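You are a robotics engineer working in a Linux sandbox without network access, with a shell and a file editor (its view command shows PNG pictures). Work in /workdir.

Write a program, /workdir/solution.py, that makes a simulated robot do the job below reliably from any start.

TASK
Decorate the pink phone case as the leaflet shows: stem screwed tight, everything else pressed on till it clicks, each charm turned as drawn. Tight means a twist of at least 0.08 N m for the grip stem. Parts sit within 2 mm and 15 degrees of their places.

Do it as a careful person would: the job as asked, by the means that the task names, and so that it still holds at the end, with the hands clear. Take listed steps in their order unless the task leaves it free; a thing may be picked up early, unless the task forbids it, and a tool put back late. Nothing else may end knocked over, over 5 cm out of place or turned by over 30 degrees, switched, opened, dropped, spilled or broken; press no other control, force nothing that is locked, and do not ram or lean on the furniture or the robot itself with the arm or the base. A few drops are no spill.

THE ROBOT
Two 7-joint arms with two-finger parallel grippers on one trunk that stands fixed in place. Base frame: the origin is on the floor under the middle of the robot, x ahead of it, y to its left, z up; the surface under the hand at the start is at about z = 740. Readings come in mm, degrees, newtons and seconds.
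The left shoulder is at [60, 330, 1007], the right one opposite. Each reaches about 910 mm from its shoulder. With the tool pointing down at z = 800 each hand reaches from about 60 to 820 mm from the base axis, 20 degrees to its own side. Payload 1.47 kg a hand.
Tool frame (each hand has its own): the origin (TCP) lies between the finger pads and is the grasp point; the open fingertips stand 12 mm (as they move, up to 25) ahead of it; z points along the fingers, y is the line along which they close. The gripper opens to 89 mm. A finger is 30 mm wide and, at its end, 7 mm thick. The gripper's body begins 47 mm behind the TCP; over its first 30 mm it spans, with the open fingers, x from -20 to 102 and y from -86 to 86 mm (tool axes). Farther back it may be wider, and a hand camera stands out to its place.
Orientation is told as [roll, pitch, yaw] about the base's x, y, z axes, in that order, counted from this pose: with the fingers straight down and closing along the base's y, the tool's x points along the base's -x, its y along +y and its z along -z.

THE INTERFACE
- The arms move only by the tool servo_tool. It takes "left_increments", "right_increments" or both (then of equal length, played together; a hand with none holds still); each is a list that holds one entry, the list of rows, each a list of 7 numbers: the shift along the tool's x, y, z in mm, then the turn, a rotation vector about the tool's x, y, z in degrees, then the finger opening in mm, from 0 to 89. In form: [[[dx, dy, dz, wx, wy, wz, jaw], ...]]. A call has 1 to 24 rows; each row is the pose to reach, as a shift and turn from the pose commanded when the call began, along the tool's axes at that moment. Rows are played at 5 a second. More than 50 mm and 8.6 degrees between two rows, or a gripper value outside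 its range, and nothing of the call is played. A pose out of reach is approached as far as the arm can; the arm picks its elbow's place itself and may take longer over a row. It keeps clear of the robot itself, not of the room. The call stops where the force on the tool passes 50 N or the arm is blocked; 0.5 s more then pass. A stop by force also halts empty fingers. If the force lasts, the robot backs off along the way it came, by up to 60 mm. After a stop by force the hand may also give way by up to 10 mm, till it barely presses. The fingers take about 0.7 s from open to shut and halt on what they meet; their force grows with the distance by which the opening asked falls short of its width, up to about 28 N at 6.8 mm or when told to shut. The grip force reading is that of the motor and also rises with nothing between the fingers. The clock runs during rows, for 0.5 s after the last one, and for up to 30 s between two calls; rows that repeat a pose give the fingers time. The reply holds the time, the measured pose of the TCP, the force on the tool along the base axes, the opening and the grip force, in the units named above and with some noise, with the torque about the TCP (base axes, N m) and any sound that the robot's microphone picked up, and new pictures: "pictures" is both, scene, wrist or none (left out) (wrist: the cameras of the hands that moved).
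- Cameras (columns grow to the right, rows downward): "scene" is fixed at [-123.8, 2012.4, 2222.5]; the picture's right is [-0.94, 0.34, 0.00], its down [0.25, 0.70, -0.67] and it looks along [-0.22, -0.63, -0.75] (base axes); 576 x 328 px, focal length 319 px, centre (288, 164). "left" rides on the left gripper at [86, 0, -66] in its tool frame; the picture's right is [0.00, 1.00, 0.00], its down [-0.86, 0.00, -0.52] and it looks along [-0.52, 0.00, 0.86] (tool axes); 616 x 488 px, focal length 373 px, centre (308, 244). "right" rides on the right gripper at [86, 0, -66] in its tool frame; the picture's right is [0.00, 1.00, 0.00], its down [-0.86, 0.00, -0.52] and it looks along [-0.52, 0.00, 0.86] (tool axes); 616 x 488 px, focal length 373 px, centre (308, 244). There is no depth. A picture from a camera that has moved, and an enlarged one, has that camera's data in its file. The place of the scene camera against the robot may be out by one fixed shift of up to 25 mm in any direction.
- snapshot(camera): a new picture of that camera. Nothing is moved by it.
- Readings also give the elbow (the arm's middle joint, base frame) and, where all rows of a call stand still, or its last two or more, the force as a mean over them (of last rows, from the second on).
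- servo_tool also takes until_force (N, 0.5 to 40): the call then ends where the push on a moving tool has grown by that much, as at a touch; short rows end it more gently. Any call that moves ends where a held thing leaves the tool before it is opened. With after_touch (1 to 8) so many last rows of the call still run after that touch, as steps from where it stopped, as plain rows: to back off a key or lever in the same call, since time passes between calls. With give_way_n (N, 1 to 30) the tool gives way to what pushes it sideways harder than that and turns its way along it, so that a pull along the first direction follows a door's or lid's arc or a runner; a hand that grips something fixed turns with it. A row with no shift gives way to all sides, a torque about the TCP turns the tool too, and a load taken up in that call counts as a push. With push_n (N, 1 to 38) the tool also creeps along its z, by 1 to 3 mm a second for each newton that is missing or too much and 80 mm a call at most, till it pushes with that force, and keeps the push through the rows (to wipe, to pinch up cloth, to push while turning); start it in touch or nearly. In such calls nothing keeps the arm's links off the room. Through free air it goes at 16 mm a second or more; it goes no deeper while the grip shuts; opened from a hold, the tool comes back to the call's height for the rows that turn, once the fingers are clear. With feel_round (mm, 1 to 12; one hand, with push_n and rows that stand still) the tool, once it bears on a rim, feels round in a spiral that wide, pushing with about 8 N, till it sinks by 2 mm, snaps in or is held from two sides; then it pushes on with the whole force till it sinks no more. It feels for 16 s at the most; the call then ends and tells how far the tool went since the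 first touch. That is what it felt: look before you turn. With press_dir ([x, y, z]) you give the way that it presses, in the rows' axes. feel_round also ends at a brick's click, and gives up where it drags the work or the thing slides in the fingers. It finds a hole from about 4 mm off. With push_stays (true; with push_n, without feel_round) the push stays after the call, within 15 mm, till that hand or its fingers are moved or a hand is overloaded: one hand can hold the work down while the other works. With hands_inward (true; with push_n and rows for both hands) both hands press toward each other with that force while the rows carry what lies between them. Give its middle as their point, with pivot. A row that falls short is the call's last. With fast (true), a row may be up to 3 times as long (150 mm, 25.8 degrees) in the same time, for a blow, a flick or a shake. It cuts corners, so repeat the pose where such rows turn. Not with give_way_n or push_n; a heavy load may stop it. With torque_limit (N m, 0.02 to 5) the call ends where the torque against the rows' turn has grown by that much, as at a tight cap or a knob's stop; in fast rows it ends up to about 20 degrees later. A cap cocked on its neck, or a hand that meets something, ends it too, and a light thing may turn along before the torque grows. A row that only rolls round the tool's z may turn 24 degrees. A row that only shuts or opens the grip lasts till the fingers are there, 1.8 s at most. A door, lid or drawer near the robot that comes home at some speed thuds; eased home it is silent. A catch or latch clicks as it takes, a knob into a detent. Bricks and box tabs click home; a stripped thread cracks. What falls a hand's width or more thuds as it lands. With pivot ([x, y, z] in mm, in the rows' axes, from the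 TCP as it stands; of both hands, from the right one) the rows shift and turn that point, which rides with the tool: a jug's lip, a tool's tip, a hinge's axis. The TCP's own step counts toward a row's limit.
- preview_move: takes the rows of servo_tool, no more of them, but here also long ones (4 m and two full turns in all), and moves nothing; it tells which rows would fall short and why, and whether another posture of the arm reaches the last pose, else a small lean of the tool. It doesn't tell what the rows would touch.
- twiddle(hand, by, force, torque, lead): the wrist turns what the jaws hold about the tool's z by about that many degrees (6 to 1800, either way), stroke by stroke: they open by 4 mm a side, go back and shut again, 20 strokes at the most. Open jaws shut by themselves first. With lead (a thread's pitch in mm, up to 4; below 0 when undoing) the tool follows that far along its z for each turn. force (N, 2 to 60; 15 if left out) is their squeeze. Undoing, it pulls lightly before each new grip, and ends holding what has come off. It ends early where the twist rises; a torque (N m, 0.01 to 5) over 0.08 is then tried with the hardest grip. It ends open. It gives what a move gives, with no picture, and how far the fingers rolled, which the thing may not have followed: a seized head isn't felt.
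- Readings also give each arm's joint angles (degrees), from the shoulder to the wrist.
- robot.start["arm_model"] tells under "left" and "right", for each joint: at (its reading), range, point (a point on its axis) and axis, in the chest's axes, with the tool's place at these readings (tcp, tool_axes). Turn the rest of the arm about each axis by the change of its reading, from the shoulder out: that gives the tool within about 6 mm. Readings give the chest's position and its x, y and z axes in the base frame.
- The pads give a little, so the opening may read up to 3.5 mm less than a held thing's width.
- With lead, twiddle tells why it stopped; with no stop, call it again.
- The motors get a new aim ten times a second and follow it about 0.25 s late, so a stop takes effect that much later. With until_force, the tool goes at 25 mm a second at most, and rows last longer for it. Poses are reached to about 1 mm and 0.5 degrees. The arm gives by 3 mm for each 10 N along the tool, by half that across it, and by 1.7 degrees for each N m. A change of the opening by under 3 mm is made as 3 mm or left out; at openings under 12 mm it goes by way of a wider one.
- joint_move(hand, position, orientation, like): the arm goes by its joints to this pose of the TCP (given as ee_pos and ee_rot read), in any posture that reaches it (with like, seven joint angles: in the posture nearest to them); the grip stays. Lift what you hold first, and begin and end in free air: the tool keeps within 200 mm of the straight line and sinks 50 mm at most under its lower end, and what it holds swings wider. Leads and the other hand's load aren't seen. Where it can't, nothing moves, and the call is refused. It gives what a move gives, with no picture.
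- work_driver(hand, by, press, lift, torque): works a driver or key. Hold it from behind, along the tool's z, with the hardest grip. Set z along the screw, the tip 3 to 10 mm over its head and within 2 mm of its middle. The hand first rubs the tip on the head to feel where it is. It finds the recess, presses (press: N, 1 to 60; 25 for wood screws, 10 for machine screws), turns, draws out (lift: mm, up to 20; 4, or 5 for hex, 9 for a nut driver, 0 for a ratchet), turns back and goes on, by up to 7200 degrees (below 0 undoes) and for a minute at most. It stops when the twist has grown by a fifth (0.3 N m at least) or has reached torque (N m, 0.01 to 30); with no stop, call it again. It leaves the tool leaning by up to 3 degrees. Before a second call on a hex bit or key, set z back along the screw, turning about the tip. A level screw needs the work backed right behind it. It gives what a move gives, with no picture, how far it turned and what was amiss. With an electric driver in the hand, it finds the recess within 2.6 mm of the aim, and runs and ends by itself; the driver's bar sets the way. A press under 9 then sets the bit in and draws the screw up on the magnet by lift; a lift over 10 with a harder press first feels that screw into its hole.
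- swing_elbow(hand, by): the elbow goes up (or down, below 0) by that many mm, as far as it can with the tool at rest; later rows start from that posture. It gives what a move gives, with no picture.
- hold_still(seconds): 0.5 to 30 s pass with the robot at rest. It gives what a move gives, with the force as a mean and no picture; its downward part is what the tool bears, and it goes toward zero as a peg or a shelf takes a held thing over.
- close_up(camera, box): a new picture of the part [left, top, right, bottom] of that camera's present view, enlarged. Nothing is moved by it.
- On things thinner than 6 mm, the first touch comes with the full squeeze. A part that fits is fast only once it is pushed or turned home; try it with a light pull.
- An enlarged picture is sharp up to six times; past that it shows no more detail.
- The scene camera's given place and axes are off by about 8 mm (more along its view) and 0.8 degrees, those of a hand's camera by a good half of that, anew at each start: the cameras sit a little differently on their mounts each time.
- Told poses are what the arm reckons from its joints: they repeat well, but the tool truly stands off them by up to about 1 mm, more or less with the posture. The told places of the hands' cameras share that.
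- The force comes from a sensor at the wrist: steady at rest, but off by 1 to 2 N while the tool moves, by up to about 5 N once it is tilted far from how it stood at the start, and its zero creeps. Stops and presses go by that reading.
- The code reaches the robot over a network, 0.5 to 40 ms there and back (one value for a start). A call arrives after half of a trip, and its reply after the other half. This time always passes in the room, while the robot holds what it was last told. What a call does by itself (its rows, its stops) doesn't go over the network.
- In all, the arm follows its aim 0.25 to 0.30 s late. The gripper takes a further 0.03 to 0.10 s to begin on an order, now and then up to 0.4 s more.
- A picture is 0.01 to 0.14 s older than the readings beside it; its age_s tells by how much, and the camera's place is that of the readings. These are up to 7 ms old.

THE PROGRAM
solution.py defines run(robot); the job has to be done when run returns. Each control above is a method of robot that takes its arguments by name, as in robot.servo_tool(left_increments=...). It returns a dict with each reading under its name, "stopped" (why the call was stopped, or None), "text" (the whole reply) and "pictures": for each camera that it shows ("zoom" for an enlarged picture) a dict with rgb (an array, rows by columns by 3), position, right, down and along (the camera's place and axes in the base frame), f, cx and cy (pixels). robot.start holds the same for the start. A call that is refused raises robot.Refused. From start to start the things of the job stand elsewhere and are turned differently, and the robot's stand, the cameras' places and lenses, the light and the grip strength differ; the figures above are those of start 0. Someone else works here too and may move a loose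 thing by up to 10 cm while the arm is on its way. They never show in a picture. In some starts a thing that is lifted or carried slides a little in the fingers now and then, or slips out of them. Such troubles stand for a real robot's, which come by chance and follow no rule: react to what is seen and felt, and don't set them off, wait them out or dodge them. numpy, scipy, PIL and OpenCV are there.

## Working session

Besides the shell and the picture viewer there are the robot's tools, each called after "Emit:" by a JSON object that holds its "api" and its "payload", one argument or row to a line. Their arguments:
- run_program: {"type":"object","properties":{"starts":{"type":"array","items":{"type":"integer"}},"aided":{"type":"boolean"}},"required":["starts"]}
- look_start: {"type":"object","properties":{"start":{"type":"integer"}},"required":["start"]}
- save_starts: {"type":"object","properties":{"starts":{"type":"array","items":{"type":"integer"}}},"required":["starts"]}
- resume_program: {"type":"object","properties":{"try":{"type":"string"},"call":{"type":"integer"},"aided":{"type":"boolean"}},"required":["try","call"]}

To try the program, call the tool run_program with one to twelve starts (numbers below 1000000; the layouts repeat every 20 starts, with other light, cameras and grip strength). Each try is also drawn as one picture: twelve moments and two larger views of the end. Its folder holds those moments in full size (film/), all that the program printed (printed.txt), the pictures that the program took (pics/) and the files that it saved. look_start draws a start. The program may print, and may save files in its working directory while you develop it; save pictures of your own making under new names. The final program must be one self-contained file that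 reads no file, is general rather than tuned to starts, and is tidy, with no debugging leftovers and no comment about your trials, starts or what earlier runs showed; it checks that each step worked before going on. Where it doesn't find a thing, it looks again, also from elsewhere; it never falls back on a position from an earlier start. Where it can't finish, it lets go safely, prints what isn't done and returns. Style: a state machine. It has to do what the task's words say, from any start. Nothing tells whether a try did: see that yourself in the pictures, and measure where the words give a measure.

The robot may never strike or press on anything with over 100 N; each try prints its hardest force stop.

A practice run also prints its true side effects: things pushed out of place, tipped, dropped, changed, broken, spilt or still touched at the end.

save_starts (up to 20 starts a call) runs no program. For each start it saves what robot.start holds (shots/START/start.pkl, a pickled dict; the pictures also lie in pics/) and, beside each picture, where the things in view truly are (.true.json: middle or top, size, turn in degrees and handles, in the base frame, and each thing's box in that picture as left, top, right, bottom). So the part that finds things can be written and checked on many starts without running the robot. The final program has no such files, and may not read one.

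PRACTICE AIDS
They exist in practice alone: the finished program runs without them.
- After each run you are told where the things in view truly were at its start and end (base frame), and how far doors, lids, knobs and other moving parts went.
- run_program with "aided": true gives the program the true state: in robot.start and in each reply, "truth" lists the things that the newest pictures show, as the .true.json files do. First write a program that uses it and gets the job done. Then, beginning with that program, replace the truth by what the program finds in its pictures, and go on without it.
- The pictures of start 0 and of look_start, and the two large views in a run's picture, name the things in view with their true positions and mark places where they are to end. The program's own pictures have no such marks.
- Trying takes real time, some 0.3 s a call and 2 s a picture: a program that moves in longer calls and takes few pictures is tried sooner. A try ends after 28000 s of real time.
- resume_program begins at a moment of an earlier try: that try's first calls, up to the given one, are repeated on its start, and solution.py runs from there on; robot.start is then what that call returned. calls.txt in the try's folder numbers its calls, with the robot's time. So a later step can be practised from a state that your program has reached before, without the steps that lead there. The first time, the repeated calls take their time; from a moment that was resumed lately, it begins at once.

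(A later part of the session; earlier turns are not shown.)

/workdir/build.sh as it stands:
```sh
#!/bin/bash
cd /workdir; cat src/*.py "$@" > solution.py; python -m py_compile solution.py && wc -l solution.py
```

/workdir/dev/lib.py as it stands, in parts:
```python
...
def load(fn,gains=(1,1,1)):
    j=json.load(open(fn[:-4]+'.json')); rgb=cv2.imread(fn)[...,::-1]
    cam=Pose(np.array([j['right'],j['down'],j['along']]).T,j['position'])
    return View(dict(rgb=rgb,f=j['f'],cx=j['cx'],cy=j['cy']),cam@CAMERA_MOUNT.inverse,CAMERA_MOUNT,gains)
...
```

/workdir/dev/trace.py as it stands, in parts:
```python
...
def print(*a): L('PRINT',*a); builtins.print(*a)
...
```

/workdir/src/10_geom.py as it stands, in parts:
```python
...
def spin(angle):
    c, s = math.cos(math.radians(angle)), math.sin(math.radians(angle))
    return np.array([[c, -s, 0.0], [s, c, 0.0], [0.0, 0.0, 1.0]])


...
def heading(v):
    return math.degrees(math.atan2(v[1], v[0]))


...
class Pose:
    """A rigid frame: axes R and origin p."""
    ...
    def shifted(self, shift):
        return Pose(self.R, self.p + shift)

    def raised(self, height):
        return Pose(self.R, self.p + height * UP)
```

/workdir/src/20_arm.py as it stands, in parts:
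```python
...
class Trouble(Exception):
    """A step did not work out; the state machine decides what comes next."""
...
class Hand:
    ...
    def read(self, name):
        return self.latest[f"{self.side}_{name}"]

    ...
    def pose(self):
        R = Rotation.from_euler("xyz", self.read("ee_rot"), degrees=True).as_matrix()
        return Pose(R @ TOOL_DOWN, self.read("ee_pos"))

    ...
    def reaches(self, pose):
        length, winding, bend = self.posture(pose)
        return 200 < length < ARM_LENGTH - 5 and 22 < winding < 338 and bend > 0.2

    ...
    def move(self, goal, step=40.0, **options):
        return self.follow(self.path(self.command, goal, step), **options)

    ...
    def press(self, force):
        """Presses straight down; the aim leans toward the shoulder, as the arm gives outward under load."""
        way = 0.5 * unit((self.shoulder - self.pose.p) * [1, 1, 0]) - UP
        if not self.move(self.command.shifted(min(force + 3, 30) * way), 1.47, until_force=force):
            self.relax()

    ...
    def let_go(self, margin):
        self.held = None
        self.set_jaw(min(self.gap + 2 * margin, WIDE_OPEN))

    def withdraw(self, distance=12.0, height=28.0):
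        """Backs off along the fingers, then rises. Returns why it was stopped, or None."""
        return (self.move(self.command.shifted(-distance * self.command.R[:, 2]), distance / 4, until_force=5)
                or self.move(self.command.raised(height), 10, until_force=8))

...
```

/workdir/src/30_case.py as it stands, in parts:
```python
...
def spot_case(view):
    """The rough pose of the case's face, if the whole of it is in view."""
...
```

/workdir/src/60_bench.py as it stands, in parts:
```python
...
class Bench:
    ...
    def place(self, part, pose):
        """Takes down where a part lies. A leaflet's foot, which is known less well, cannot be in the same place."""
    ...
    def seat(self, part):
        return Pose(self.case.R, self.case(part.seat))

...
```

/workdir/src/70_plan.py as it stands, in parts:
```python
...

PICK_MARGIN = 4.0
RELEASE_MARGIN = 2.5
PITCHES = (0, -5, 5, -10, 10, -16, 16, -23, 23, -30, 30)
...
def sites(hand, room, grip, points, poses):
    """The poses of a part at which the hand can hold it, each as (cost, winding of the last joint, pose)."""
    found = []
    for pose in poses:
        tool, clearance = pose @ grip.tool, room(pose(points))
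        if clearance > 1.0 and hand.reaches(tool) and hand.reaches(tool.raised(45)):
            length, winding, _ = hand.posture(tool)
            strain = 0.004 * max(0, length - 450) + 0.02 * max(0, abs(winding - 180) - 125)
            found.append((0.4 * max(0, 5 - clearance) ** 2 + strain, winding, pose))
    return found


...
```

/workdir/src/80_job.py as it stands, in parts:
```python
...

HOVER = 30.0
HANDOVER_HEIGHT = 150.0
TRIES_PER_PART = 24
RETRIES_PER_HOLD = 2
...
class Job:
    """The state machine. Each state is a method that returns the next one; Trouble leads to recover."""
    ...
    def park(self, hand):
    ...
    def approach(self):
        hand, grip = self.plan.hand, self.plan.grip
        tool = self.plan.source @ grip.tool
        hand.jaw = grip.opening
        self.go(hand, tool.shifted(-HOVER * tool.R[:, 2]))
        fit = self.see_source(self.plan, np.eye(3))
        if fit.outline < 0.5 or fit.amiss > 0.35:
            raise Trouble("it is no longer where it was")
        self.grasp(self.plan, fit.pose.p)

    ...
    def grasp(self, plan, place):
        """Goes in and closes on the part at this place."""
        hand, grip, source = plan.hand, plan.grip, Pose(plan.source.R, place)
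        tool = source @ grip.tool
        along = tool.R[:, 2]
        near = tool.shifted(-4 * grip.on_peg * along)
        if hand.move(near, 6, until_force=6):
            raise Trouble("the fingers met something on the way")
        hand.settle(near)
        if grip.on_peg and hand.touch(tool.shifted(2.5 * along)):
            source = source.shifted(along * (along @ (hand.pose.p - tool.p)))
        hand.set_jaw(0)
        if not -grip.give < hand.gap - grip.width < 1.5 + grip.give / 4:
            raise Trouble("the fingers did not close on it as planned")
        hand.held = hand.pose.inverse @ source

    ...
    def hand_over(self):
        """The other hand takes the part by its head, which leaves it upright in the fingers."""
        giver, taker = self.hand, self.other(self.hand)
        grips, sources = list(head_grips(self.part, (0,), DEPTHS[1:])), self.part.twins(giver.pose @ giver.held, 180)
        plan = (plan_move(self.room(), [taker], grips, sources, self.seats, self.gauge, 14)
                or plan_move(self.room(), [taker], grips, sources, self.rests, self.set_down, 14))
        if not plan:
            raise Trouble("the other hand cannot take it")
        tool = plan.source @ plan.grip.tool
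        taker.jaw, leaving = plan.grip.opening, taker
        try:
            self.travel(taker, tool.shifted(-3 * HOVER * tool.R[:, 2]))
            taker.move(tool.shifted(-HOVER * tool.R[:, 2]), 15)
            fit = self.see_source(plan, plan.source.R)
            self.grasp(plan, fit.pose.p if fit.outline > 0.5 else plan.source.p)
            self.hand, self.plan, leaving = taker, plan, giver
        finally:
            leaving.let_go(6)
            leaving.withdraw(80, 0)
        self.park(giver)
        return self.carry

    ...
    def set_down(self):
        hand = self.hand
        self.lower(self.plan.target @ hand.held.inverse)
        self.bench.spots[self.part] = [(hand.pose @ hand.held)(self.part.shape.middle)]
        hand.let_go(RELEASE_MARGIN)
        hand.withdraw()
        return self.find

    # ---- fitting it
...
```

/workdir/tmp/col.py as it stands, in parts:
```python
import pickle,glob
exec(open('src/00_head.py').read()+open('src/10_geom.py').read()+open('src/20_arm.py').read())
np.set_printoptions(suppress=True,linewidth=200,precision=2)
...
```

```bash
cd /workdir; for s in 85 112; do echo "## $s"; tail -12 runs/046_start$s/trace.txt | cut -c1-260; done; sed -n '/== pick square/,/DROPPED/p' runs/046_start85/trace.txt | cut -c1-200; grep -B16 'fell short of its goal' runs/046_start112/trace.txt | cut -c1-220 | head -12
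```

```text
## 85
 545.8 PRINT square: the arm fell short
 545.8 == recover square
 546.7    #326 l [594.3  74.1 865.2] w199 E-26 F [-0.3 -0.1 -0.2] gap 88.8
 547.8    #327 l [594.2  74.1 865.2] w199 E-25 F [-0.3  0.1  0. ] gap 88.8
 549.6    #328 l [592.7  74.4 877.4] w199 E-21 F [ 0.   0.1 -0.4] gap 88.8
 550.7    #329 l [591.2  74.7 886.5] w199 E-19 F [ 0.   0.  -0.2] gap 88.8 left hand out of reach, approached as far as the arm can: row 2 (row 2: joint 6, 7 at its end (1 is at the shoulder); short by 10.0 mm and 0.0 degrees)
 550.7 == find square
 550.7 == finish square
 554.3    #330 l [ 339.6  400.8 1018.2] w198 E-187 F [-0.3  0.  -0.1] gap 88.8
 555.3    #331 l [ 340.5  400.5 1019.1] w198 E-187 F [-0.1  0.1 -0.1] gap 88.8
 560.7    #332 l [ 340.   399.7 1020.5] w199 E-4 F [ 0.  -0.3  0. ] gap 88.8
 560.7 PRINT Not done: square, triangle, hexagon, diamond, disc
## 112
 851.4    #529 r [ 627.6 -163.7  855.7] w149 E2 F [ 0.2 -0.6 -0.5] gap 88.8 right hand out of reach, approached as far as the arm can: row 2 (row 2: joint 6 at its end (1 is at the shoulder); short by 19.0 mm and 0.0 degrees)
 851.4 PRINT disc: the arm fell short
 851.4 == recover disc
 852.2    #530 r [ 627.7 -163.6  856.2] w149 E1 F [-0.1 -0.5 -0.4] gap 88.8
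 853.4    #531 r [ 627.7 -163.6  856.1] w149 E1 F [ 0.1 -0.6 -0.2] gap 88.8
 855.1    #532 r [ 625.7 -163.9  867.6] w149 E-7 F [ 0.  -0.5 -0.3] gap 88.8
 855.9    #533 r [ 624.6 -163.1  871.1] w149 E-3 F [ 0.2 -0.1  0. ] gap 88.8 right hand out of reach, approached as far as the arm can: row 1 (row 1: joint 6 at its end (1 is at the shoulder); short by 6.0 mm and 0.0 degrees)
 855.9 == find disc
 855.9 == finish disc
 859.4    #534 r [ 340.  -399.4 1020.4] w149 E72 F [-0.1 -0.1 -0.3] gap 88.8
 864.5    #535 r [ 340.3 -399.8 1020.1] w149 E-1 F [ 0.2 -0.5 -0.3] gap 88.8
 864.5 PRINT Not done: disc
 436.1 == pick square
 442.1    #254 l [454.1 231.1 812.2] w83 E12 F [-0.2  0.1  0.1] gap 22.4
 443.1    #255 l [454.2 231.  812.3] w83 E12 F [-0.1  0.2  0.1] gap 22.4
 443.1  fit see_source [457.03 238.09 754.65] tilt 0.2 yaw 158.5 score 53 out 0.96 amiss 0.01 err [ 0.   1.1 -1.4] T0
 445.1    #257 l [454.8 231.9 782.3] w83 E25 F [-0.2  0.   0.2] gap 22.4
 446.7    #258 l [454.9 231.9 782.3] w83 E25 F [-0.3  0.2  0.2] gap 14.9
 448.0    #259 l [454.5 231.8 794.8] w83 E20 F [-0.5  0.3 -0.3] gap 14.9
 451.8    #260 l [582.  143.9 824.6] w359 E-7 F [ 0.2  0.3 -0.6] gap 14.9
 455.6    #261 l [642.7 129.4 782.9] w360 E-5 F [ 0.2  0.2 -0.5] gap 14.9
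 456.9    #262 l [642.6 129.4 782.8] w359 E-8 F [ 0.2  0.1 -0.5] gap 26.7
 462.3    #263 l [622.6 135.7 803.7] w188 E-132 F [ 0.2  0.1 -0.6] gap 26.7
 466.7    #264 l [608.6 140.4 819.8] w52 E-170 F [ 0.3  0.2 -0.7] gap 26.7 left hand out of reach, approached as far as the arm can: row 19 (row 19: joint 2, 7 at its end (1 is at the shoulder); short
 468.2    #265 l [608.6 140.4 819.9] w52 E-170 F [ 0.1 -0.1 -0.6] gap 0.0
 468.2 PRINT square: DROPPED at foot
 600.3 == recover hexagon
 601.0    #357 l [606.3 115.6 810.3] w112 E30 F [ 0.4 -0.1  0.1] gap 0.0
 602.4    #358 l [606.3 115.6 810.3] w112 E30 F [ 0.5 -0.3  0. ] gap 4.1
 604.1    #359 l [602.5 116.9 821.6] w112 E29 F [ 0.2 -0.1 -0.1] gap 4.1
 606.0    #360 l [602.4 117.  849.9] w113 E27 F [ 0.9 -0.5  0.2] gap 4.1
 606.0 == find hexagon
 607.5    #361 l [548.5 156.3 849.1] w101 E29 F [ 0.4 -0.2  0.5] gap 88.8
 609.4    #363 l [666.6 155.  848.5] w99 E37 F [ 0.4 -0.3  0.2] gap 88.8
 609.4  fit inspect [611.27 126.33 756.23] tilt 30.7 yaw 25.0 score 115 out 0.99 amiss 0.01 err [ 0.3  1.2 -0.1] T29
 609.4 == decide hexagon
 609.4  plan left (gaug,90,5,-0) w 15.9 pick [638. 158.   1.] put [464. 195.   1.] cpu 0.6
 609.4 == pick hexagon
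```

```bash
cd /workdir; python - <<'E'
p='src/80_job.py'; s=open(p).read()
s=s.replace("HOVER = 30.0\n","")
s=s.replace('''            hand.let_go(RELEASE_MARGIN)
            hand.withdraw()
        return self.find if self.part else self.survey''','''            hand.let_go(RELEASE_MARGIN)
            hand.withdraw()
            self.park(hand)
        return self.find if self.part else self.survey''')
open(p,'w').write(s)
p='src/70_plan.py'; s=open(p).read()
s=s.replace("PICK_MARGIN = 4.0\n","HOVER = 30.0\nPICK_MARGIN = 4.0\n")
s=s.replace("if clearance > 1.0 and hand.reaches(tool) and hand.reaches(tool.raised(45)):","if clearance > 1.0 and all(map(hand.reaches, (tool, tool.raised(45), tool.backed(HOVER)))):")
open(p,'w').write(s)
p='src/10_geom.py'; s=open(p).read()
s+='''
    def backed(self, distance):
        return Pose(self.R, self.p - distance * self.R[:, 2])
'''
open(p,'w').write(s)
import re
for p in ('src/80_job.py','src/20_arm.py'):
    s=open(p).read()
    s=s.replace("tool.shifted(-HOVER * tool.R[:, 2])","tool.backed(HOVER)").replace("tool.shifted(-3 * HOVER * tool.R[:, 2])","tool.backed(3 * HOVER)")
    s=s.replace("self.command.shifted(-distance * self.command.R[:, 2])","self.command.backed(distance)")
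    s=s.replace("tool.shifted(-4 * grip.on_peg * along)","tool.backed(4 * grip.on_peg)").replace("tool.shifted(2.5 * along)","tool.backed(-2.5)")
    open(p,'w').write(s)
E
grep -n "backed" src/*; cat dev/scramble.py; cat tmp/opt.py
```

```text
src/10_geom.py:77:    def backed(self, distance):
src/20_arm.py:235:        return (self.move(self.command.backed(distance), distance / 4, until_force=5)
src/70_plan.py:128:        if clearance > 1.0 and all(map(hand.reaches, (tool, tool.raised(45), tool.backed(HOVER)))):
src/80_job.py:274:        self.go(hand, tool.backed(HOVER))
src/80_job.py:290:        near = tool.backed(4 * grip.on_peg)
src/80_job.py:294:        if grip.on_peg and hand.touch(tool.backed(-2.5)):
src/80_job.py:328:            self.travel(taker, tool.backed(3 * HOVER))
src/80_job.py:329:            taker.move(tool.backed(HOVER), 15)

# ---- dev: drop every part once on its way, to practise the recovery
_carry=Job.carry; _dropped=set(); _RNG=[None]
def carry(self):
    hand=self.hand
    if _RNG[0] is None: _RNG[0]=np.random.default_rng(int(abs(self.robot.start['pictures']['left']['rgb'].astype(int).sum()))%100000+SEED)
    rng=_RNG[0]
    if self.part in _dropped or self.plan.then!=self.gauge or self.part.name in SKIP: return _carry(self)
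    _dropped.add(self.part); self.bench.poses.pop(self.part,None)
    hand.move(hand.command.raised(12),4)
    goal=(self.plan.target@self.plan.grip.tool).raised(HOVER+5); s=rng.uniform(0.05,0.95); a=hand.command
    way=unit((goal.p-a.p)*[1,1,0]); speed=rng.uniform(*SPEED)
    p=a.p+s*(goal.p-a.p)-way*speed*0.6; p[2]=max(a.p[2]+8,818)+rng.uniform(0,15)
    if abs(p[0]-self.bench.case.p[0])<190 and abs(p[1]-self.bench.case.p[1])<150: p[2]+=10
    R=turn(rng.normal(0,TILT,3)*[1,1,0])@a.R
    if not hand.reaches(Pose(R,p)): R=a.R
    self.go(hand,Pose(R,p))
    d=hand.command.R.T@way*speed*0.2; hand.jaw=hand.gap+16
    hand.play([(d*k,(0,0,0),0 if k<3 else hand.jaw) for k in range(1,7)]); hand.track(afresh=True); hand.set_jaw(0)
    raise Trouble('DROPPED v%.0f'%speed)
Job.carry=carry
SEED=3; SKIP=(); SPEED=(50,130); TILT=12
```

```bash
cd /workdir; cat > dev/inject.py <<'E'

# ---- dev: exercise the rare states
_done=set(); _ph=Job.press_home; _rel=Job.release; _scr=Job.screw; _acc=Job.accept
def _once(k):
    if k in _done: return False
    _done.add(k); return True
def _twist(self,a):
    hand=self.hand; P=hand.pose@hand.held
    hand.move(Pose(spin(a)@P.R,P.p)@hand.held.inverse,2,until_force=8)
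def _drop(self,why):
    self.hand.let_go(RELEASE_MARGIN); self.hand.withdraw(); self.bench.place(self.part,self.bench.seat(self.part)); raise Trouble('INJECT '+why)
def press_home(self):
    n=self.part.name
    if n in('guard','round','hexagon','disc') and _once(n): self.hand.press(5); _drop(self,'left loose')
    if n in('star','square') and _once(n): self.hand.press(5); _twist(self,22); _drop(self,'left loose and turned')
    return _ph(self)
def release(self):
    n=self.part.name
    if n in('heart','diamond') and _once(n): _twist(self,-20)
    return _rel(self)
def screw(self):
    if _once('stem'): _drop(self,'left unscrewed')
    return _scr(self)
def accept(self):
    if self.part.name=='triangle' and _once('pop'): self.sounds.add('pop')
    return _acc(self)
Job.press_home=press_home; Job.release=release; Job.screw=screw; Job.accept=accept
E
./build.sh dev/trace.py dev/inject.py
```

```text
1803 solution.py
```

Emit:
{"api": "run_program", "payload": {
  "starts": [110,113,118],
  "aided": true
}}

```text
start 110: the program ran to its end; ended at 1220 s after 785 calls; force stops 0; side effects: none; picture: runs/047_start110/film.png
truly, at the start (base frame, mm): star charm middle [538.0, 159.0, 758.0], turned -159.0 degrees; round charm middle [598.0, 170.0, 754.0], turned -90.0 degrees; triangle charm middle [575.0, -181.0, 754.0], turned -115.0 degrees; square charm middle [498.0, 170.0, 754.0], turned -60.0 degrees; heart charm middle [523.0, -180.0, 754.0], turned -50.0 degrees; diamond charm middle [598.0, -130.0, 754.0], turned -120.0 degrees; hexagon charm middle [573.0, 220.0, 754.0], turned -75.0 degrees; camera guard middle [411.0, 117.0, 744.0], turned -108.0 degrees; grip stem middle [498.0, -130.0, 759.0], turned -90.0 degrees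; grip disc middle [359.0, 25.0, 745.0], turned 60.0 degrees; oval charm middle [523.0, 220.0, 754.0], turned -65.0 degrees; charm case middle [538.0, 20.0, 762.0], turned -90.0 degrees; pentagon charm middle [549.0, -130.0, 754.0], turned -65.0 degrees
truly, at the end (base frame, mm): star charm middle [603.0, -2.0, 771.0], turned 125.0 degrees; round charm middle [571.0, -1.0, 771.0], turned -151.0 degrees; triangle charm middle [507.0, 45.0, 771.0], turned -91.0 degrees; square charm middle [504.0, -5.0, 771.0], turned -91.0 degrees; heart charm middle [486.0, 21.0, 771.0], turned -92.0 degrees; diamond charm middle [469.0, 46.0, 771.0], turned -91.0 degrees; hexagon charm middle [468.0, -4.0, 771.0], turned -90.0 degrees; camera guard middle [585.0, 39.0, 770.0], turned -90.0 degrees; grip stem middle [534.0, 20.0, 776.0], turned 106.0 degrees; grip disc middle [534.0, 20.0, 787.0], turned 77.0 degrees; pocket power bank middle [673.0, 545.0, 771.0], turned -90.0 degrees
stem: INJECT left unscrewed
guard: INJECT left loose
round: INJECT left loose
star: INJECT left loose and turned
star: it does not look as drawn
round: it is no longer where it was
heart: it does not look as drawn
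square: INJECT left loose and turned
hexagon: INJECT left loose
diamond: it does not look as drawn
diamond: it does not look as drawn
disc: INJECT left loose
The case is decorated.

start 113: the program ran to its end; ended at 1091 s after 698 calls; force stops 0; side effects: none; picture: runs/047_start113/film.png
truly, at the start (base frame, mm): star charm middle [499.0, 120.0, 754.0], turned -70.0 degrees; round charm middle [548.0, 120.0, 754.0], turned -90.0 degrees; triangle charm middle [525.0, -231.0, 754.0], turned -115.0 degrees; square charm middle [448.0, 120.0, 754.0], turned -60.0 degrees; heart charm middle [491.0, -223.0, 758.0], turned 15.0 degrees; diamond charm middle [548.0, -180.0, 754.0], turned -120.0 degrees; hexagon charm middle [523.0, 170.0, 754.0], turned -75.0 degrees; camera guard middle [324.0, 14.0, 744.0], turned 106.0 degrees; grip stem middle [448.0, -180.0, 759.0], turned -90.0 degrees; grip disc middle [411.0, -266.0, 745.0], turned -118.0 degrees; oval charm middle [473.0, 170.0, 754.0], turned -65.0 degrees; pentagon charm middle [499.0, -180.0, 754.0], turned -65.0 degrees; charm case middle [488.0, -30.0, 762.0], turned -90.0 degrees; leaflet middle [766.0, 98.0, 873.0], turned -71.0 degrees; small purple plug middle [507.0, 441.0, 744.0], turned -90.0 degrees; purple lead middle [388.0, 465.0, 742.0]
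truly, at the end (base frame, mm): star charm middle [552.0, -52.0, 771.0], turned 126.0 degrees; round charm middle [521.0, -51.0, 771.0], turned -96.0 degrees; triangle charm middle [457.0, -5.0, 771.0], turned -89.0 degrees; square charm middle [454.0, -55.0, 771.0], turned -90.0 degrees; heart charm middle [436.0, -30.0, 771.0], turned -89.0 degrees; hexagon charm middle [418.0, -55.0, 771.0], turned -90.0 degrees; camera guard middle [534.0, -11.0, 770.0], turned 90.0 degrees; grip stem middle [483.0, -30.0, 776.0], turned 92.0 degrees; grip disc middle [483.0, -30.0, 787.0], turned -92.0 degrees; purple lead middle [388.0, 465.0, 742.0]; small purple plug middle [507.0, 441.0, 744.0], turned -90.0 degrees; large purple plug middle [508.0, 489.0, 744.0], turned -90.0 degrees; oval charm middle [473.0, 170.0, 754.0], turned -65.0 degrees; pocket power bank middle [623.0, 495.0, 771.0], turned -90.0 degrees; pocket power bank middle [623.0, 550.0, 771.0], turned -90.0 degrees; pocket power bank middle [623.0, 605.0, 771.0], turned -90.0 degrees
stem: INJECT left unscrewed
guard: INJECT left loose
round: INJECT left loose
star: stopped in row 6 (left hand): the held thing left the tool; the commanded pose is now the measured one
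star: INJECT left loose and turned
heart: it is no longer where it was
square: INJECT left loose and turned
square: the fingers did not close on it as planned
hexagon: INJECT left loose
diamond: stopped in row 6 (right hand): the held thing left the tool; the commanded pose is now the measured one
diamond: it does not look as drawn
disc: INJECT left loose
The case is decorated.

start 118: the program ran to its end; ended at 1268 s after 768 calls; force stops 0; side effects: none; picture: runs/047_start118/film.png
truly, at the start (base frame, mm): star charm middle [649.0, 120.0, 754.0], turned -70.0 degrees; round charm middle [700.0, 131.0, 758.0], turned -114.0 degrees; triangle charm middle [654.0, -220.0, 758.0], turned -176.0 degrees; square charm middle [607.0, 136.0, 758.0], turned 1.0 degrees; heart charm middle [607.0, -239.0, 758.0], turned 139.0 degrees; diamond charm middle [698.0, -180.0, 754.0], turned -120.0 degrees; hexagon charm middle [673.0, 170.0, 754.0], turned -75.0 degrees; camera guard middle [461.0, -15.0, 744.0], turned -80.0 degrees; grip stem middle [598.0, -180.0, 759.0], turned -90.0 degrees; grip disc middle [835.0, -184.0, 745.0], turned -162.0 degrees; oval charm middle [623.0, 170.0, 754.0], turned -65.0 degrees; charm case middle [638.0, -30.0, 762.0], turned -90.0 degrees; pentagon charm middle [649.0, -180.0, 754.0], turned -65.0 degrees; purple lead middle [538.0, 465.0, 742.0]
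truly, at the end (base frame, mm): round charm middle [520.0, 47.0, 755.0], turned -89.0 degrees; triangle charm middle [439.0, 42.0, 755.0], turned -174.0 degrees; square charm middle [459.0, 10.0, 759.0], turned -150.0 degrees; heart charm middle [438.0, 14.0, 755.0], turned -55.0 degrees; camera guard middle [507.0, 87.0, 754.0], turned -54.0 degrees; grip stem middle [477.0, 42.0, 760.0], turned 140.0 degrees
  return _methods._mean(a, axis=axis, dtype=dtype,
  ret = um.true_divide(
case: the left camera could not be calibrated
stem: INJECT left unscrewed
guard: INJECT left loose
round: INJECT left loose
star: INJECT left loose and turned
heart: it does not look as drawn
square: INJECT left loose and turned
square: it does not go into its seat
square: it does not go into its seat
square: it does not go into its seat
square: it has slid too far in the fingers
square: it has slid too far in the fingers
square: the fingers met something on the way
square: it has slid too far in the fingers
square: the fingers met something on the way
square: the fingers met something on the way
square: the fingers met something on the way
square: the fingers met something on the way
square: the fingers met something on the way
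square: it has slid too far in the fingers
Not done: square, triangle, hexagon, diamond, disc
```

```bash
cd /workdir; python dev/sum.py 047 v | cut -c1-330; sed -n 1,45p runs/047_start118/trace.txt | cut -c1-170
```

```text
##### 047_start110

44.4 stem: T0 r(gaug,0,0,0) t[0.5 -5.7 3.7] t[0. -0.1 3.2] !!INJECT left unscrewed RECOVER
94.9 stem: T0 l(gaug,0,0,0) RESEAT push 5 [0.4 -0.6 2.9] push 5 [0. 0.2 2.4] chk0.77 =>z776 y107 T0
186.4 guard: T0 l(gaug,0,0,-0) t[-0.3 4.9 3.] t[-0.3 -0.1 1.8] p5 [-0.5 0. 1.7] !!INJECT left loose RECOVER
237.1 guard: T0 l(gaug,0,0,-0) RESEAT p6 [-1.6 -0.2 -0.1] p17 [-1.6 -0.3 -1.2] S chk0.86 =>z770 y-89 T0
261.1 round: T0 l(gaug,0,0,0) t[0.3 -6. 2.5] t[0.3 -0.3 1.8] p5 [0.1 -0.2 1.8] !!INJECT left loose RECOVER
307.9 round: T1 r(gaug,0,0,0) RESEAT p6 [-0.9 -0.6 -0.1] p17 [-0.5 -0.4 -1.4] S chk0.92 =>z771 y-96 T0
335.0 star: T0 l(gaug,-90,0,0) t[-0.1 -5.5 3.] t[0.3 -0.2 2.1] p5 [-0.1 0.1 2.1] !!INJECT left loose and turned RECOVER
393.9 star: T0 l(gaug,-90,0,4) RESEAT **pop p6 [0.9 -0.3 2.] {'pop'} p17 [0.8 -0. 2.2] {'pop'} p25 [0.9 1. 2.5] {'pop'} chk0.72 !!it does not look as drawn RECOVER
443.6 star: T1 l(gaug,90,0,-0) RESEAT p6 [-0.8 0.2 0.7] {'pop'} p17 [-0.4 0. -0.9] {'snap', 'pop'} chk0.71 =>z771 y126 T0
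469.9 guard: T0 l(gaug,90,0,-0) TAMP chk0.77 =>z770 y-90 T0
491.3 round: T29 r(gaug,0,0,10) !!it is no longer where it was RECOVER
531.0 round: T29 r(gaug,0,5,10) t[0.5 -5.9 1.1] t[0.6 -0.1 2.3] p6 [0.4 -0.3 2.2] p17 [0.2 -0.3 0.4] S chk0.94 =>z771 y-151 T0
593.1 star: T0 r(gaug,0,5,11) TAMP chk0.80 =>z771 y126 T0
617.6 heart: T0 r(gaug,90,0,0) t[0.1 -5.2 3.5] t[0.3 0.5 1.4] p6 [0.2 0.2 1.4] p17 [-0. -0.6 0.5] S **pop chk0.92 !!it does not look as drawn RECOVER
673.4 heart: T0 r(gaug,90,0,0) RESEAT **pop chk0.95 =>z772 y-92 T0
704.5 heart: T0 r(gaug,90,0,0) TAMP chk0.93 =>z771 y-92 T0
731.8 square: T1 l(gaug,0,0,-4) t[0.1 -5.6 2.6] t[0.1 -0.1 1.7] p5 [-0.4 0.1 1.7] !!INJECT left loose and turned RECOVER
778.9 square: T3 r(gaug,0,0,7) RESEAT p6 [0.3 -0.1 0.7] p17 [-0. -0.7 -0.4] S chk0.99 =>z771 y-90 T0
806.3 triangle: T1 r(gaug,-90,0,-0) t[0.4 5.7 3.4] t[0.4 -0. 1.5] p6 [0.3 -0.2 1.5] p17 [0.5 -0. 0.4] S chk0.95 =>z771 y-90 T0
853.0 square: T5 r(gaug,-90,0,0) TAMP chk0.77 =>z771 y-90 T0
873.8 triangle: T8 r(gaug,-90,0,-0) TAMP chk0.94 =>z771 y-90 T0
903.4 hexagon: T1 l(gaug,90,0,-0) t[-0.1 -5.5 3.] t[-0.1 0.4 1.7] p5 [-0.2 0.3 1.7] !!INJECT left loose RECOVER
953.1 hexagon: T2 r(gaug,90,0,-0) RESEAT p6 [-0.8 0.1 0.6] p17 [-0.3 -0.2 -0.8] S chk0.90 =>z771 y-89 T0
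976.4 diamond: T0 r(gaug,-36,0,0) t[-0.3 5.5 2.7] t[-0. 0.1 1.8] p6 [-0.1 -0.1 1.8] p17 [-0.3 -0. 0.5] S **pop chk0.98 !!it does not look as drawn RECOVER
1032.6 diamond: T6 l(gaug,-36,5,0) RESEAT **pop chk0.98 !!it does not look as drawn RECOVER
1066.3 diamond: T1 r(gaug,-36,0,0) RESEAT chk0.98 =>z772 y-90 T0
1091.9 hexagon: T1 r(gaug,-36,0,0) TAMP chk0.98 =>z771 y-89 T0
1111.2 diamond: T0 r(gaug,-36,0,0) TAMP chk0.94 =>z771 y-90 T0
1139.0 disc: T0 l(gaug,0,0,0) t[-0.4 -5.9 3.6] t[0.3 -0.3 0.8] p5 [-0.1 -0.1 0.8] !!INJECT left loose RECOVER
1188.7 disc: T0 l(gaug,0,0,0) RESEAT p6 [0. 0.2 1.] p17 [-0.4 1.2 -0.5] S chk0.87 =>z787 y77 T0 FINISH !!The case is decorated.
##### 047_start113

47.3 stem: T0 r(gaug,0,0,0) t[0.4 -5. 4.3] t[-0.1 -0.3 3.] !!INJECT left unscrewed RECOVER
91.2 stem: T0 r(gaug,0,0,0) RESEAT push 5 [-0.1 0.1 2.7] push 5 [0.5 0.6 2.3] chk0.81 =>z776 y93 T0
182.8 guard: T0 r(gaug,0,0,-0) t[-0.5 5.8 3.2] t[0.1 -0.1 1.4] p5 [-0.3 -0.3 1.4] !!INJECT left loose RECOVER
242.4 guard: T0 l(gaug,0,0,-0) RESEAT p6 [-1.5 0.3 0.1] p17 [-1.4 0.1 -1.9] S chk0.83 =>z770 y90 T0
273.0 round: T0 l(gaug,0,0,0) t[0.5 -5.6 2.3] t[0.3 -0.1 1.8] p5 [-0.1 0. 1.8] !!INJECT left loose RECOVER
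319.4 round: T1 r(gaug,0,0,0) RESEAT p6 [-0.7 -1.7 -0.5] p17 [-0.5 -2.2 -1.4] S chk0.91 =>z771 y-96 T0
346.5 star: T0 l(gaug,-90,0,0) !!stopped in row 6 (left hand): the held thing left the tool; the commanded pose is now the measured one RECOVER
379.9 star: T0 l(gaug,-90,0,0) t[0.4 -6. 3.4] t[0.1 0.1 1.6] p5 [-0.4 0. 1.5] !!INJECT left loose and turned RECOVER
427.9 star: T0 r(gaug,90,0,-0) RESEAT p6 [0.1 0.6 0.8] p17 [-0.2 0.3 -1.7] S chk0.78 =>z771 y126 T0
457.1 heart: T179 r(gaug,-90,0,4) !!it is no longer where it was RECOVER
474.1 heart: T30 r(gaug,0,0,7) t[0.3 -5.2 3.6] t[0.1 -0. 1.7] p6 [-0.3 -0.3 1.7] p17 [0.1 -0.2 -0.3] S chk0.96 =>z771 y-89 T0
517.2 square: T1 l(gaug,0,0,-7) t[0. -5.8 2.9] t[0.1 -0.7 1.7] p5 [-0.6 0.1 1.8] !!INJECT left loose and turned RECOVER
569.1 square: T5 r(gaug,0,0,4) RESEAT p6 [0.2 0.2 1.7] p17 [-0.5 0.3 -0.3] S chk0.98 =>z771 y-90 T0
595.5 triangle: T1 r(gaug,-90,0,-0) t[0.8 5.3 3.3] t[0.8 -0.2 1.8] p6 [0.4 -0.3 1.8] p17 [0.6 -0.4 0.6] S chk0.93 =>z771 y-90 T0
635.8 heart: T0 r(gaug,-90,0,0) TAMP chk0.92 =>z771 y-89 T0
658.0 square: T42 r(set_,179,41,-5) !!the fingers did not close on it as planned RECOVER
682.0 square: T5 r(set_,179,41,-5) TAMP chk0.88 =>z771 y-90 T0
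706.0 triangle: T3 r(set_,179,41,-7) TAMP chk0.95 =>z771 y-90 T0
725.7 hexagon: T0 l(gaug,90,0,-0) t[0.3 -5.6 3.6] t[0.2 0.1 1.6] p5 [-0.1 -0.1 1.6] !!INJECT left loose RECOVER
777.4 hexagon: T2 r(gaug,90,0,-0) RESEAT p6 [0.4 -0.1 1.] p17 [0.1 -0.1 -0.4] S chk0.86 =>z771 y-90 T0
800.9 diamond: T0 r(gaug,-36,0,0) !!stopped in row 6 (right hand): the held thing left the tool; the commanded pose is now the measured one RECOVER
826.6 diamond: T38 r(set_,40,38,1) SET_DOWN
875.4 diamond: T1 r(gaug,-36,0,0) t[0.3 5.5 2.8] t[0.1 0.7 1.8] p6 [-0.1 0.3 1.7] p17 [-0.4 0.1 0.4] S **pop chk0.97 !!it does not look as drawn RECOVER
946.9 diamond: T0 r(gaug,-36,0,4) RESEAT **pop chk0.97 =>z771 y-91 T0
971.1 hexagon: T1 r(gaug,-36,0,4) TAMP chk0.83 =>z771 y-89 T0
992.4 diamond: T1 r(gaug,-36,0,4) TAMP chk0.97 =>z771 y-91 T0
1011.3 disc: T0 r(gaug,0,0,0) t[0.1 -5.4 3.8] t[0.3 0.1 0.9] p5 [-0.1 0.1 0.8] !!INJECT left loose RECOVER
1059.2 disc: T0 r(gaug,0,0,0) RESEAT p6 [-0.3 -0.3 1.2] p17 [0. -0.1 -0.6] S chk0.91 =>z787 y-92 T0 FINISH !!The case is decorated.
##### 047_start118
 !!the left camera could not be calibrated RECOVER
49.0 stem: T0 r(gaug,0,0,0) t[0.6 -5.4 4.3] t[0.6 -0.1 3.2] !!INJECT left unscrewed RECOVER
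94.1 stem: T0 r(gaug,0,0,0) RESEAT push 5 [0.9 -0.3 3.] push 5 [0.7 -0.3 2.8] chk0.71 =>z776 y105 T0
187.4 guard: T0 r(gaug,0,0,-0) t[0.4 6. 2.9] t[0.2 -0.2 1.6] p5 [-0.6 -0.2 1.4] !!INJECT left loose RECOVER
239.4 guard: T0 l(gaug,0,0,-0) RESEAT p6 [-1.5 0.9 -0.] p17 [-1.8 0.3 -0.2] p25 [-2.1 0.6 0.1] chk0.80 =>z771 y-89 T0 TAMP chk0.74 =>z770 y-90 T0
298.4 round: T0 l(gaug,0,5,-4) t[-0.3 -5.5 2.6] t[0.1 -0.4 1.6] p5 [-0.1 0.1 1.6] !!INJECT left loose RECOVER
351.9 round: T2 r(gaug,0,0,4) RESEAT p6 [-2.4 -0.4 0.1] p17 [-1.8 -0.3 -1.] S chk0.85 =>z771 y-125 T0
379.9 star: T0 l(gaug,-90,10,-4) t[0.3 -5.5 3.4] t[0.1 0.2 1.7] p5 [-0.2 0.4 1.7] !!INJECT left loose and turned RECOVER
438.6 star: T0 r(gaug,90,10,-4) RESEAT p6 [-0.2 -0.8 1.4] p17 [-0.1 -0.2 0.] S chk0.74 =>z771 y-90 T0
464.5 heart: T3 r(gaug,90,0,0) t[0.3 -4.8 3.4] t[-0.2 0.5 2.] p6 [-0.4 -0.1 1.8] p17 [-0.3 0.1 -0.2] S **pop chk0.86 !!it does not look as drawn RECOVER
517.1 heart: T1 r(gaug,90,0,0) RESEAT **pop chk0.87 =>z771 y-91 T0
541.5 heart: T1 r(gaug,90,0,0) TAMP chk0.86 =>z771 y-91 T0
565.2 square: T1 l(gaug,0,0,-7) t[0.2 -5.9 2.5] t[-0. -0.4 1.6] p5 [-0.4 -0.2 1.6] !!INJECT left loose and turned RECOVER
627.8 square: T175 r(gaug,0,0,7) RESEAT p6 [-1.1 -0.4 0.9] p17 [-0.3 -0.9 -0.5] S chk0.96 =>z771 y1 T0
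656.2 triangle: T0 r(gaug,-90,0,-0) t[0.6 5.5 2.7] t[0.4 -0.2 1.8] p6 [-0.3 -0.1 1.7] p17 [0.4 -0. 0.3] S chk0.91 =>z771 y150 T0
701.1 square: T39 r(gaug,0,0,10) t[0.5 -5.9 8.7] t[0. 0. 4.4] p6 [-0.2 -0.2 4.4] push 10 [-0.7 -1.7 3.9] !!it does not go into its seat RECOVER t[0.2 -5.8 4.3] t[0. -0.1 3.9] p6 [-0.2 -0.2 3.9] push 10 [-2.7 -1.3 3.8] !!it does not go into its seat RECOVER t[0.6 -5.6 3.8] t[0.4 0.6 4.1] p6 [-0.1 0.3 4.2] push 10 [-3.1 -1.5 4.1] 
852.4 square: T0 r(gaug,0,0,7) **pop t[0.9 -5. -2.3] {'pop'} !!it has slid too far in the fingers RECOVER PUT_ASIDE SET_DOWN
913.3 square: T40 l(gaug,0,0,-7) t[0.2 -5.7 -2.3] {'pop'} !!it has slid too far in the fingers RECOVER PUT_ASIDE SET_DOWN
972.4 square: T41 l(gaug,0,0,7) !!the fingers met something on the way RECOVER
999.7 square: T40 l(gaug,0,0,-7) t[-0. -5.9 -2.2] {'pop'} !!it has slid too far in the fingers RECOVER PUT_ASIDE SET_DOWN
1057.9 square: T37 l(gaug,0,5,-7) !!the fingers met something on the way RECOVER
1078.6 square: T35 l(gaug,0,0,7) !!the fingers met something on the way RECOVER
1105.4 square: T35 r(gaug,0,0,-7) !!the fingers met something on the way RECOVER
1139.6 square: T34 r(gaug,0,0,7) !!the fingers met something on the way RECOVER
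1171.0 square: T35 l(gaug,0,0,7) !!the fingers met something on the way RECOVER
1208.9 square: T34 l(gaug,0,0,-7) t[0.3 -5.8 -1.7] {'pop'} !!it has slid too far in the fingers RECOVER PUT_ASIDE SET_DOWN
1262.2 square: FINISH !!square, triangle, hexagon, diamond, disc
   0.0 == survey 
   1.5    #1 l [ 339.8  190.2 1099.7] w26 E40 F [ 0.2 -0.1 -0.1] gap 88.7
   3.1    #3 r [ 339.9 -189.9 1099.9] w333 E-40 F [-0.1  0.4 -0.2] gap 88.7
   4.2    #5 l [ 429.6  129.8 1120.1] w33 E-4 F [-0.1 -0.4 -0.2] gap 88.7
   5.3    #7 r [ 430.  -129.1 1119.7] w327 E5 F [ 0.2 -0.3 -0.3] gap 88.7
   5.3 PRINT case: the left camera could not be calibrated
   5.3 == recover 
   5.3 == survey 
   6.4    #9 l [ 340.   189.7 1100.1] w27 E40 F [ 0.3  0.1 -0.1] gap 88.7
   7.5    #11 r [ 340.  -190.1 1100.4] w333 E-39 F [-0.2 -0.1  0.2] gap 88.7
   8.6    #13 l [ 430.1  129.1 1120.8] w33 E-4 F [ 0.1  0.  -0.2] gap 88.7
   9.7    #15 r [ 429.7 -129.7 1120. ] w328 E4 F [ 0.4  0.  -0.2] gap 88.7
  14.0    #17 r [ 340.5 -399.8 1018.8] w260 E-29 F [-0.1 -0.1  0. ] gap 88.7
  14.9    #18 r [ 340.5 -399.7 1019.8] w260 E-5 F [0.2 0.2 0.2] gap 88.7
  17.9    #19 l [615.3 -70.3 911.8] w56 E6 F [-0.3  0.1  0.1] gap 88.7
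  19.8    #21 l [645.5  34.8 877.9] w42 E9 F [-0.2  0.3  0.2] gap 88.7
  22.8    #23 l [638.4 -28.1 864.7] w122 E-14 F [0.2 0.1 0. ] gap 88.7
  24.3    #25 l [595.2 -64.8 902.5] w131 E-12 F [0.  0.1 0.1] gap 88.7
  27.4    #27 l [651.1 -33.3 900.1] w192 E-21 F [-0.2  0.4 -0.1] gap 88.7
  29.1    #29 l [564.5 -19.9 878.5] w201 E-42 F [ 0.   0.3 -0.3] gap 88.7
  29.1  mount [-5.15  2.73 -1.44] case [638.89 -31.08 768.31]
  33.0    #31 l [ 339.9  400.2 1019. ] w201 E150 F [-0.2  0.1  0. ] gap 88.7
  34.6    #32 l [ 339.7  400.1 1019.9] w200 E-1 F [ 0.1  0.1 -0.2] gap 88.7
  38.2    #33 r [627.9 -67.4 911. ] w315 E-25 F [-0.2  0.2  0.4] gap 88.7
  39.7    #35 r [630.3  -6.8 880.4] w316 E-20 F [-0.5  0.1  0.3] gap 88.7
  42.8    #37 r [639.1 -36.  865.9] w243 E-5 F [-0.1  0.1  0.4] gap 88.7
  44.2    #39 r [610.6  14.5 904.1] w232 E-0 F [-0.3 -0.4  0.3] gap 88.7
  47.3    #41 r [649.  -28.7 901.1] w173 E14 F [-0.5  0.1  0.3] gap 88.7
  49.0    #43 r [562.  -41.6 880.1] w166 E12 F [-0.2  0.2  0.4] gap 88.7
  49.0  mount [-1.21 -0.51  1.22] case [638.56 -29.91 768.29]
  49.0 == find stem
  51.8    #45 r [ 556.4 -127.3  846.4] w161 E18 F [-0.3  0.1  0. ] gap 88.7
  53.7    #47 r [ 567.3 -244.5  845.4] w175 E19 F [-0.1 -0.1  0.1] gap 88.7
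  53.7  fit inspect [ 597.73 -180.09  752.01] tilt 0.7 yaw -1.4 score 123 out 0.81 amiss 0.03 err [-0.2 -0.1  0. ] T0
  53.7 == decide stem
  53.7  plan right (gaug,0,0,0) w 25.5 pick [483. 283.   1.] put [572. 282.   1.] cpu 0.1
  53.7 == pick stem
  58.8    #49 r [ 597.4 -179.8  809.1] w283 E-6 F [-0.3 -0.1  0.3] gap 33.6
  58.8  fit see_source [ 597.65 -179.78  752.01] tilt 0.6 yaw 29.2 score 102 out 0.92 amiss 0.00 err [-0.4  0.3  0. ] T0
  60.9    #51 r [ 597.4 -179.8  779.3] w283 E-7 F [-0.2 -0.3  0.4] gap 33.6
  62.3    #52 r [ 597.4 -179.8  779.3] w283 E-7 F [-0.4 -0.2  0.5] gap 26.0
  62.3 == carry stem
  63.7    #53 r [ 598.7 -179.8  791.9] w283 E-7 F [-0.3  0.2 -0.1] gap 26.0
  67.9    #54 r [633.4 -29.8 836.2] w283 E-13 F [-0.2  0.   0.1] gap 26.0
  67.9 == gauge stem
```

View /workdir/runs/047_start118/film.png

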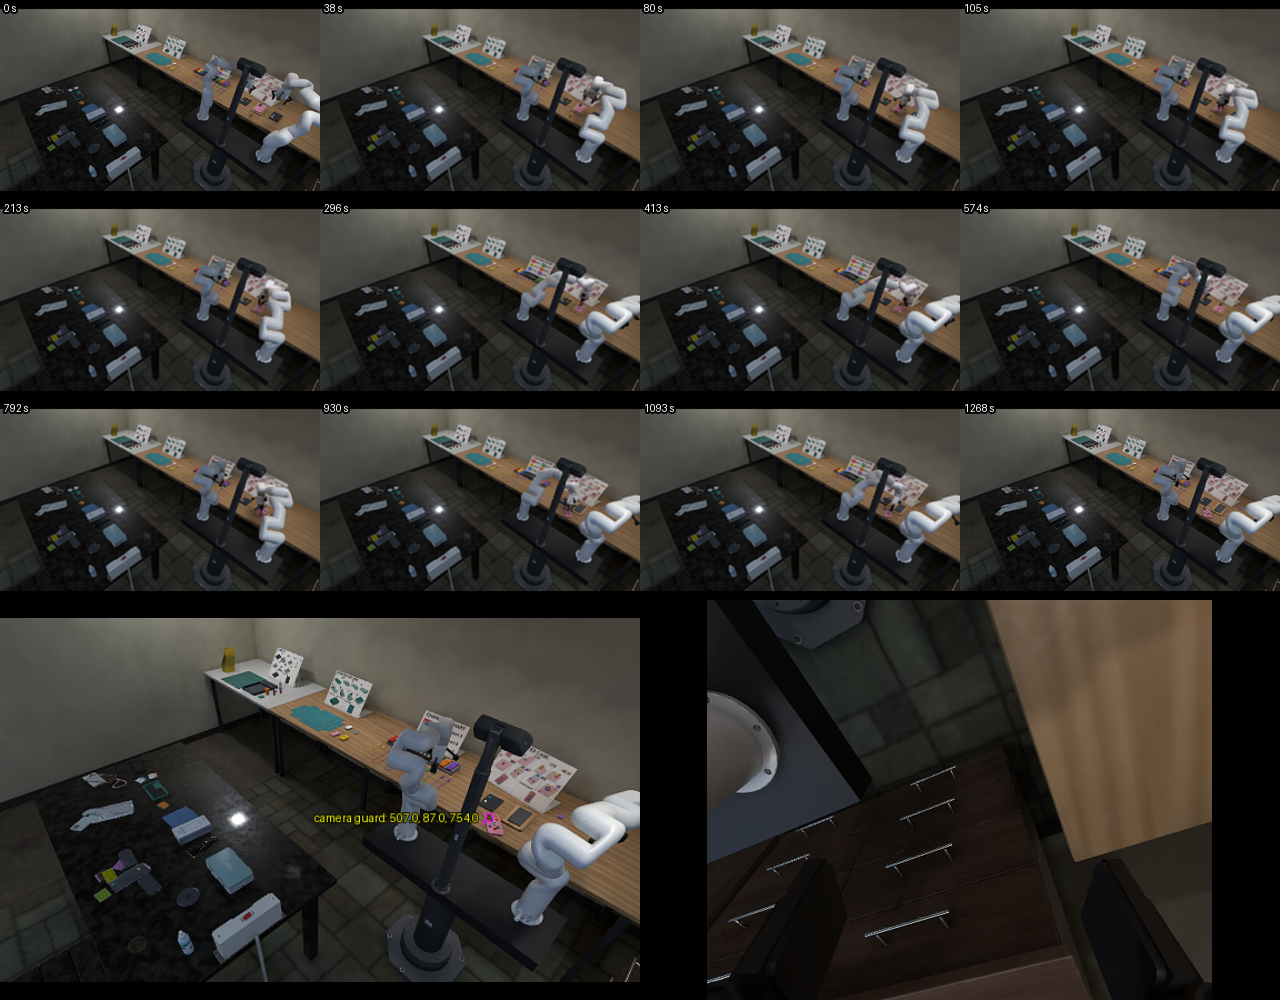

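```bash
cd /workdir; ls runs/047_start118 | grep square_inspect | head -4; ls runs/047_start113 | grep square_inspect; cat dev/m.py; cat > tmp/sv.py <<'E'
exec(open('/workdir/dev/lib.py').read())
fs=sorted(glob.glob('runs/047_start118/pics/0*[tf].png'))[:12]
for f in fs:
    if 'scene' in f: continue
    c=spot_case(load(f)); print(f,c and (c.p,heading(c.R[:,0])))
E
python tmp/sv.py; grep -A1 -h 'fit inspect' runs/047_start118/trace.txt | sed -n 1,200p | grep -B1 'decide square' | head -12 | cut -c1-200; grep -A1 -h 'fit inspect' runs/047_start113/trace.txt | grep -B1 'decide square' | cut -c1-200
```

```text
f351_square_inspect.jpg
f390_square_inspect.jpg
f443_square_inspect.jpg
f526_square_inspect.jpg
f322_square_inspect.jpg
f355_square_inspect.jpg
f418_square_inspect.jpg
f434_square_inspect.jpg
import sys,cv2,numpy as np
cols=int(sys.argv[1]); ims=[]
for f in sys.argv[2:]:
    im=cv2.imread(f); n=max(1,round(im.shape[1]/im.shape[0]/1.26)); w=im.shape[1]//n
    ims+=[cv2.resize(im[:,k*w:(k+1)*w],(400,317),interpolation=cv2.INTER_AREA) for k in range(n)]
while len(ims)%cols: ims.append(ims[0]*0)
cv2.imwrite('/workdir/tmp/a.png',np.vstack([np.hstack(ims[i:i+cols]) for i in range(0,len(ims),cols)]))
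runs/047_start118/pics/000_left.png (array([632.73, -30.66, 769.  ]), -89.795944689413)
runs/047_start118/pics/000_right.png (array([628.24, -27.85, 769.  ]), -89.71321181644124)
runs/047_start118/pics/002_left.png (array([1017.62, -133.55,  769.  ]), -115.96140869983046)
runs/047_start118/pics/004_right.png (array([624.39, -28.01, 769.  ]), -89.9002881079158)
runs/047_start118/pics/006_left.png (array([632.45, -31.19, 769.  ]), -90.09872675508835)
runs/047_start118/pics/009_right.png (array([627.36, -27.95, 769.  ]), -89.97709344737056)
runs/047_start118/pics/011_left.png None
runs/047_start118/pics/013_right.png (array([625.58, -27.98, 769.  ]), -89.82458529132346)
runs/047_start118/pics/015_left.png (array([632.68, -31.5 , 769.  ]), -90.22276500183973)
runs/047_start118/pics/017_right.png (array([626.53, -27.83, 769.  ]), -89.80349626552541)
runs/047_start118/pics/022_left.png (array([633.11, -35.43, 769.  ]), -89.58296557433661)
runs/047_start118/pics/025_left.png (array([634.28, -34.54, 769.  ]), -89.6629524442222)
 576.0  fit inspect [607.12 134.79 753.98] tilt 1.1 yaw 0.8 score 109 out 0.86 amiss 0.01 err [ 0.1 -1.2 -2.1] T0
 576.0 == decide square
--
 633.1  fit inspect [603.64 -55.04 776.96] tilt 175.5 yaw 113.4 score 27 out 0.79 amiss 0.07 err [-0.2 -0.1  3. ] T0
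 633.1 == decide square
--
 704.6  fit inspect [604.25 -53.87 771.43] tilt 39.9 yaw 0.3 score -2 out 0.63 amiss 0.07 err [-0.7  0.9  1.9] T0
 704.6 == decide square
--
 864.6  fit inspect [462.98   2.   751.02] tilt 0.6 yaw 31.8 score 59 out 0.79 amiss 0.07 err [-0. -0. -2.] T0
 864.6 == decide square
--
 527.3  fit inspect [447.5  120.58 751.59] tilt 1.0 yaw 29.8 score 118 out 0.91 amiss 0.01 err [-0.5  0.6 -0.5] T0
 527.3 == decide square
--
 574.1  fit inspect [454.71 -55.74 770.54] tilt 5.8 yaw 22.0 score 62 out 0.82 amiss 0.07 err [0.5 0.2 0.5] T0
 574.1 == decide square
--
 661.4  fit inspect [452.89 -58.02 770.59] tilt 42.1 yaw 0.3 score 7 out 0.73 amiss 0.04 err [-0.9 -0.7  1. ] T0
 661.4 == decide square
--
 688.9  fit inspect [454.74 -55.86 768.41] tilt 5.5 yaw -1.1 score 77 out 0.86 amiss 0.06 err [ 0.6  0.2 -0.6] T0
 688.9 == decide square
```

```bash
cd /workdir; python dev/m.py 4 runs/047_start118/f390_square_inspect.jpg runs/047_start118/f443_square_inspect.jpg runs/047_start113/f418_square_inspect.jpg runs/047_start118/pics/002_left.png runs/047_start118/pics/011_left.png
```

```text
(no output)
```

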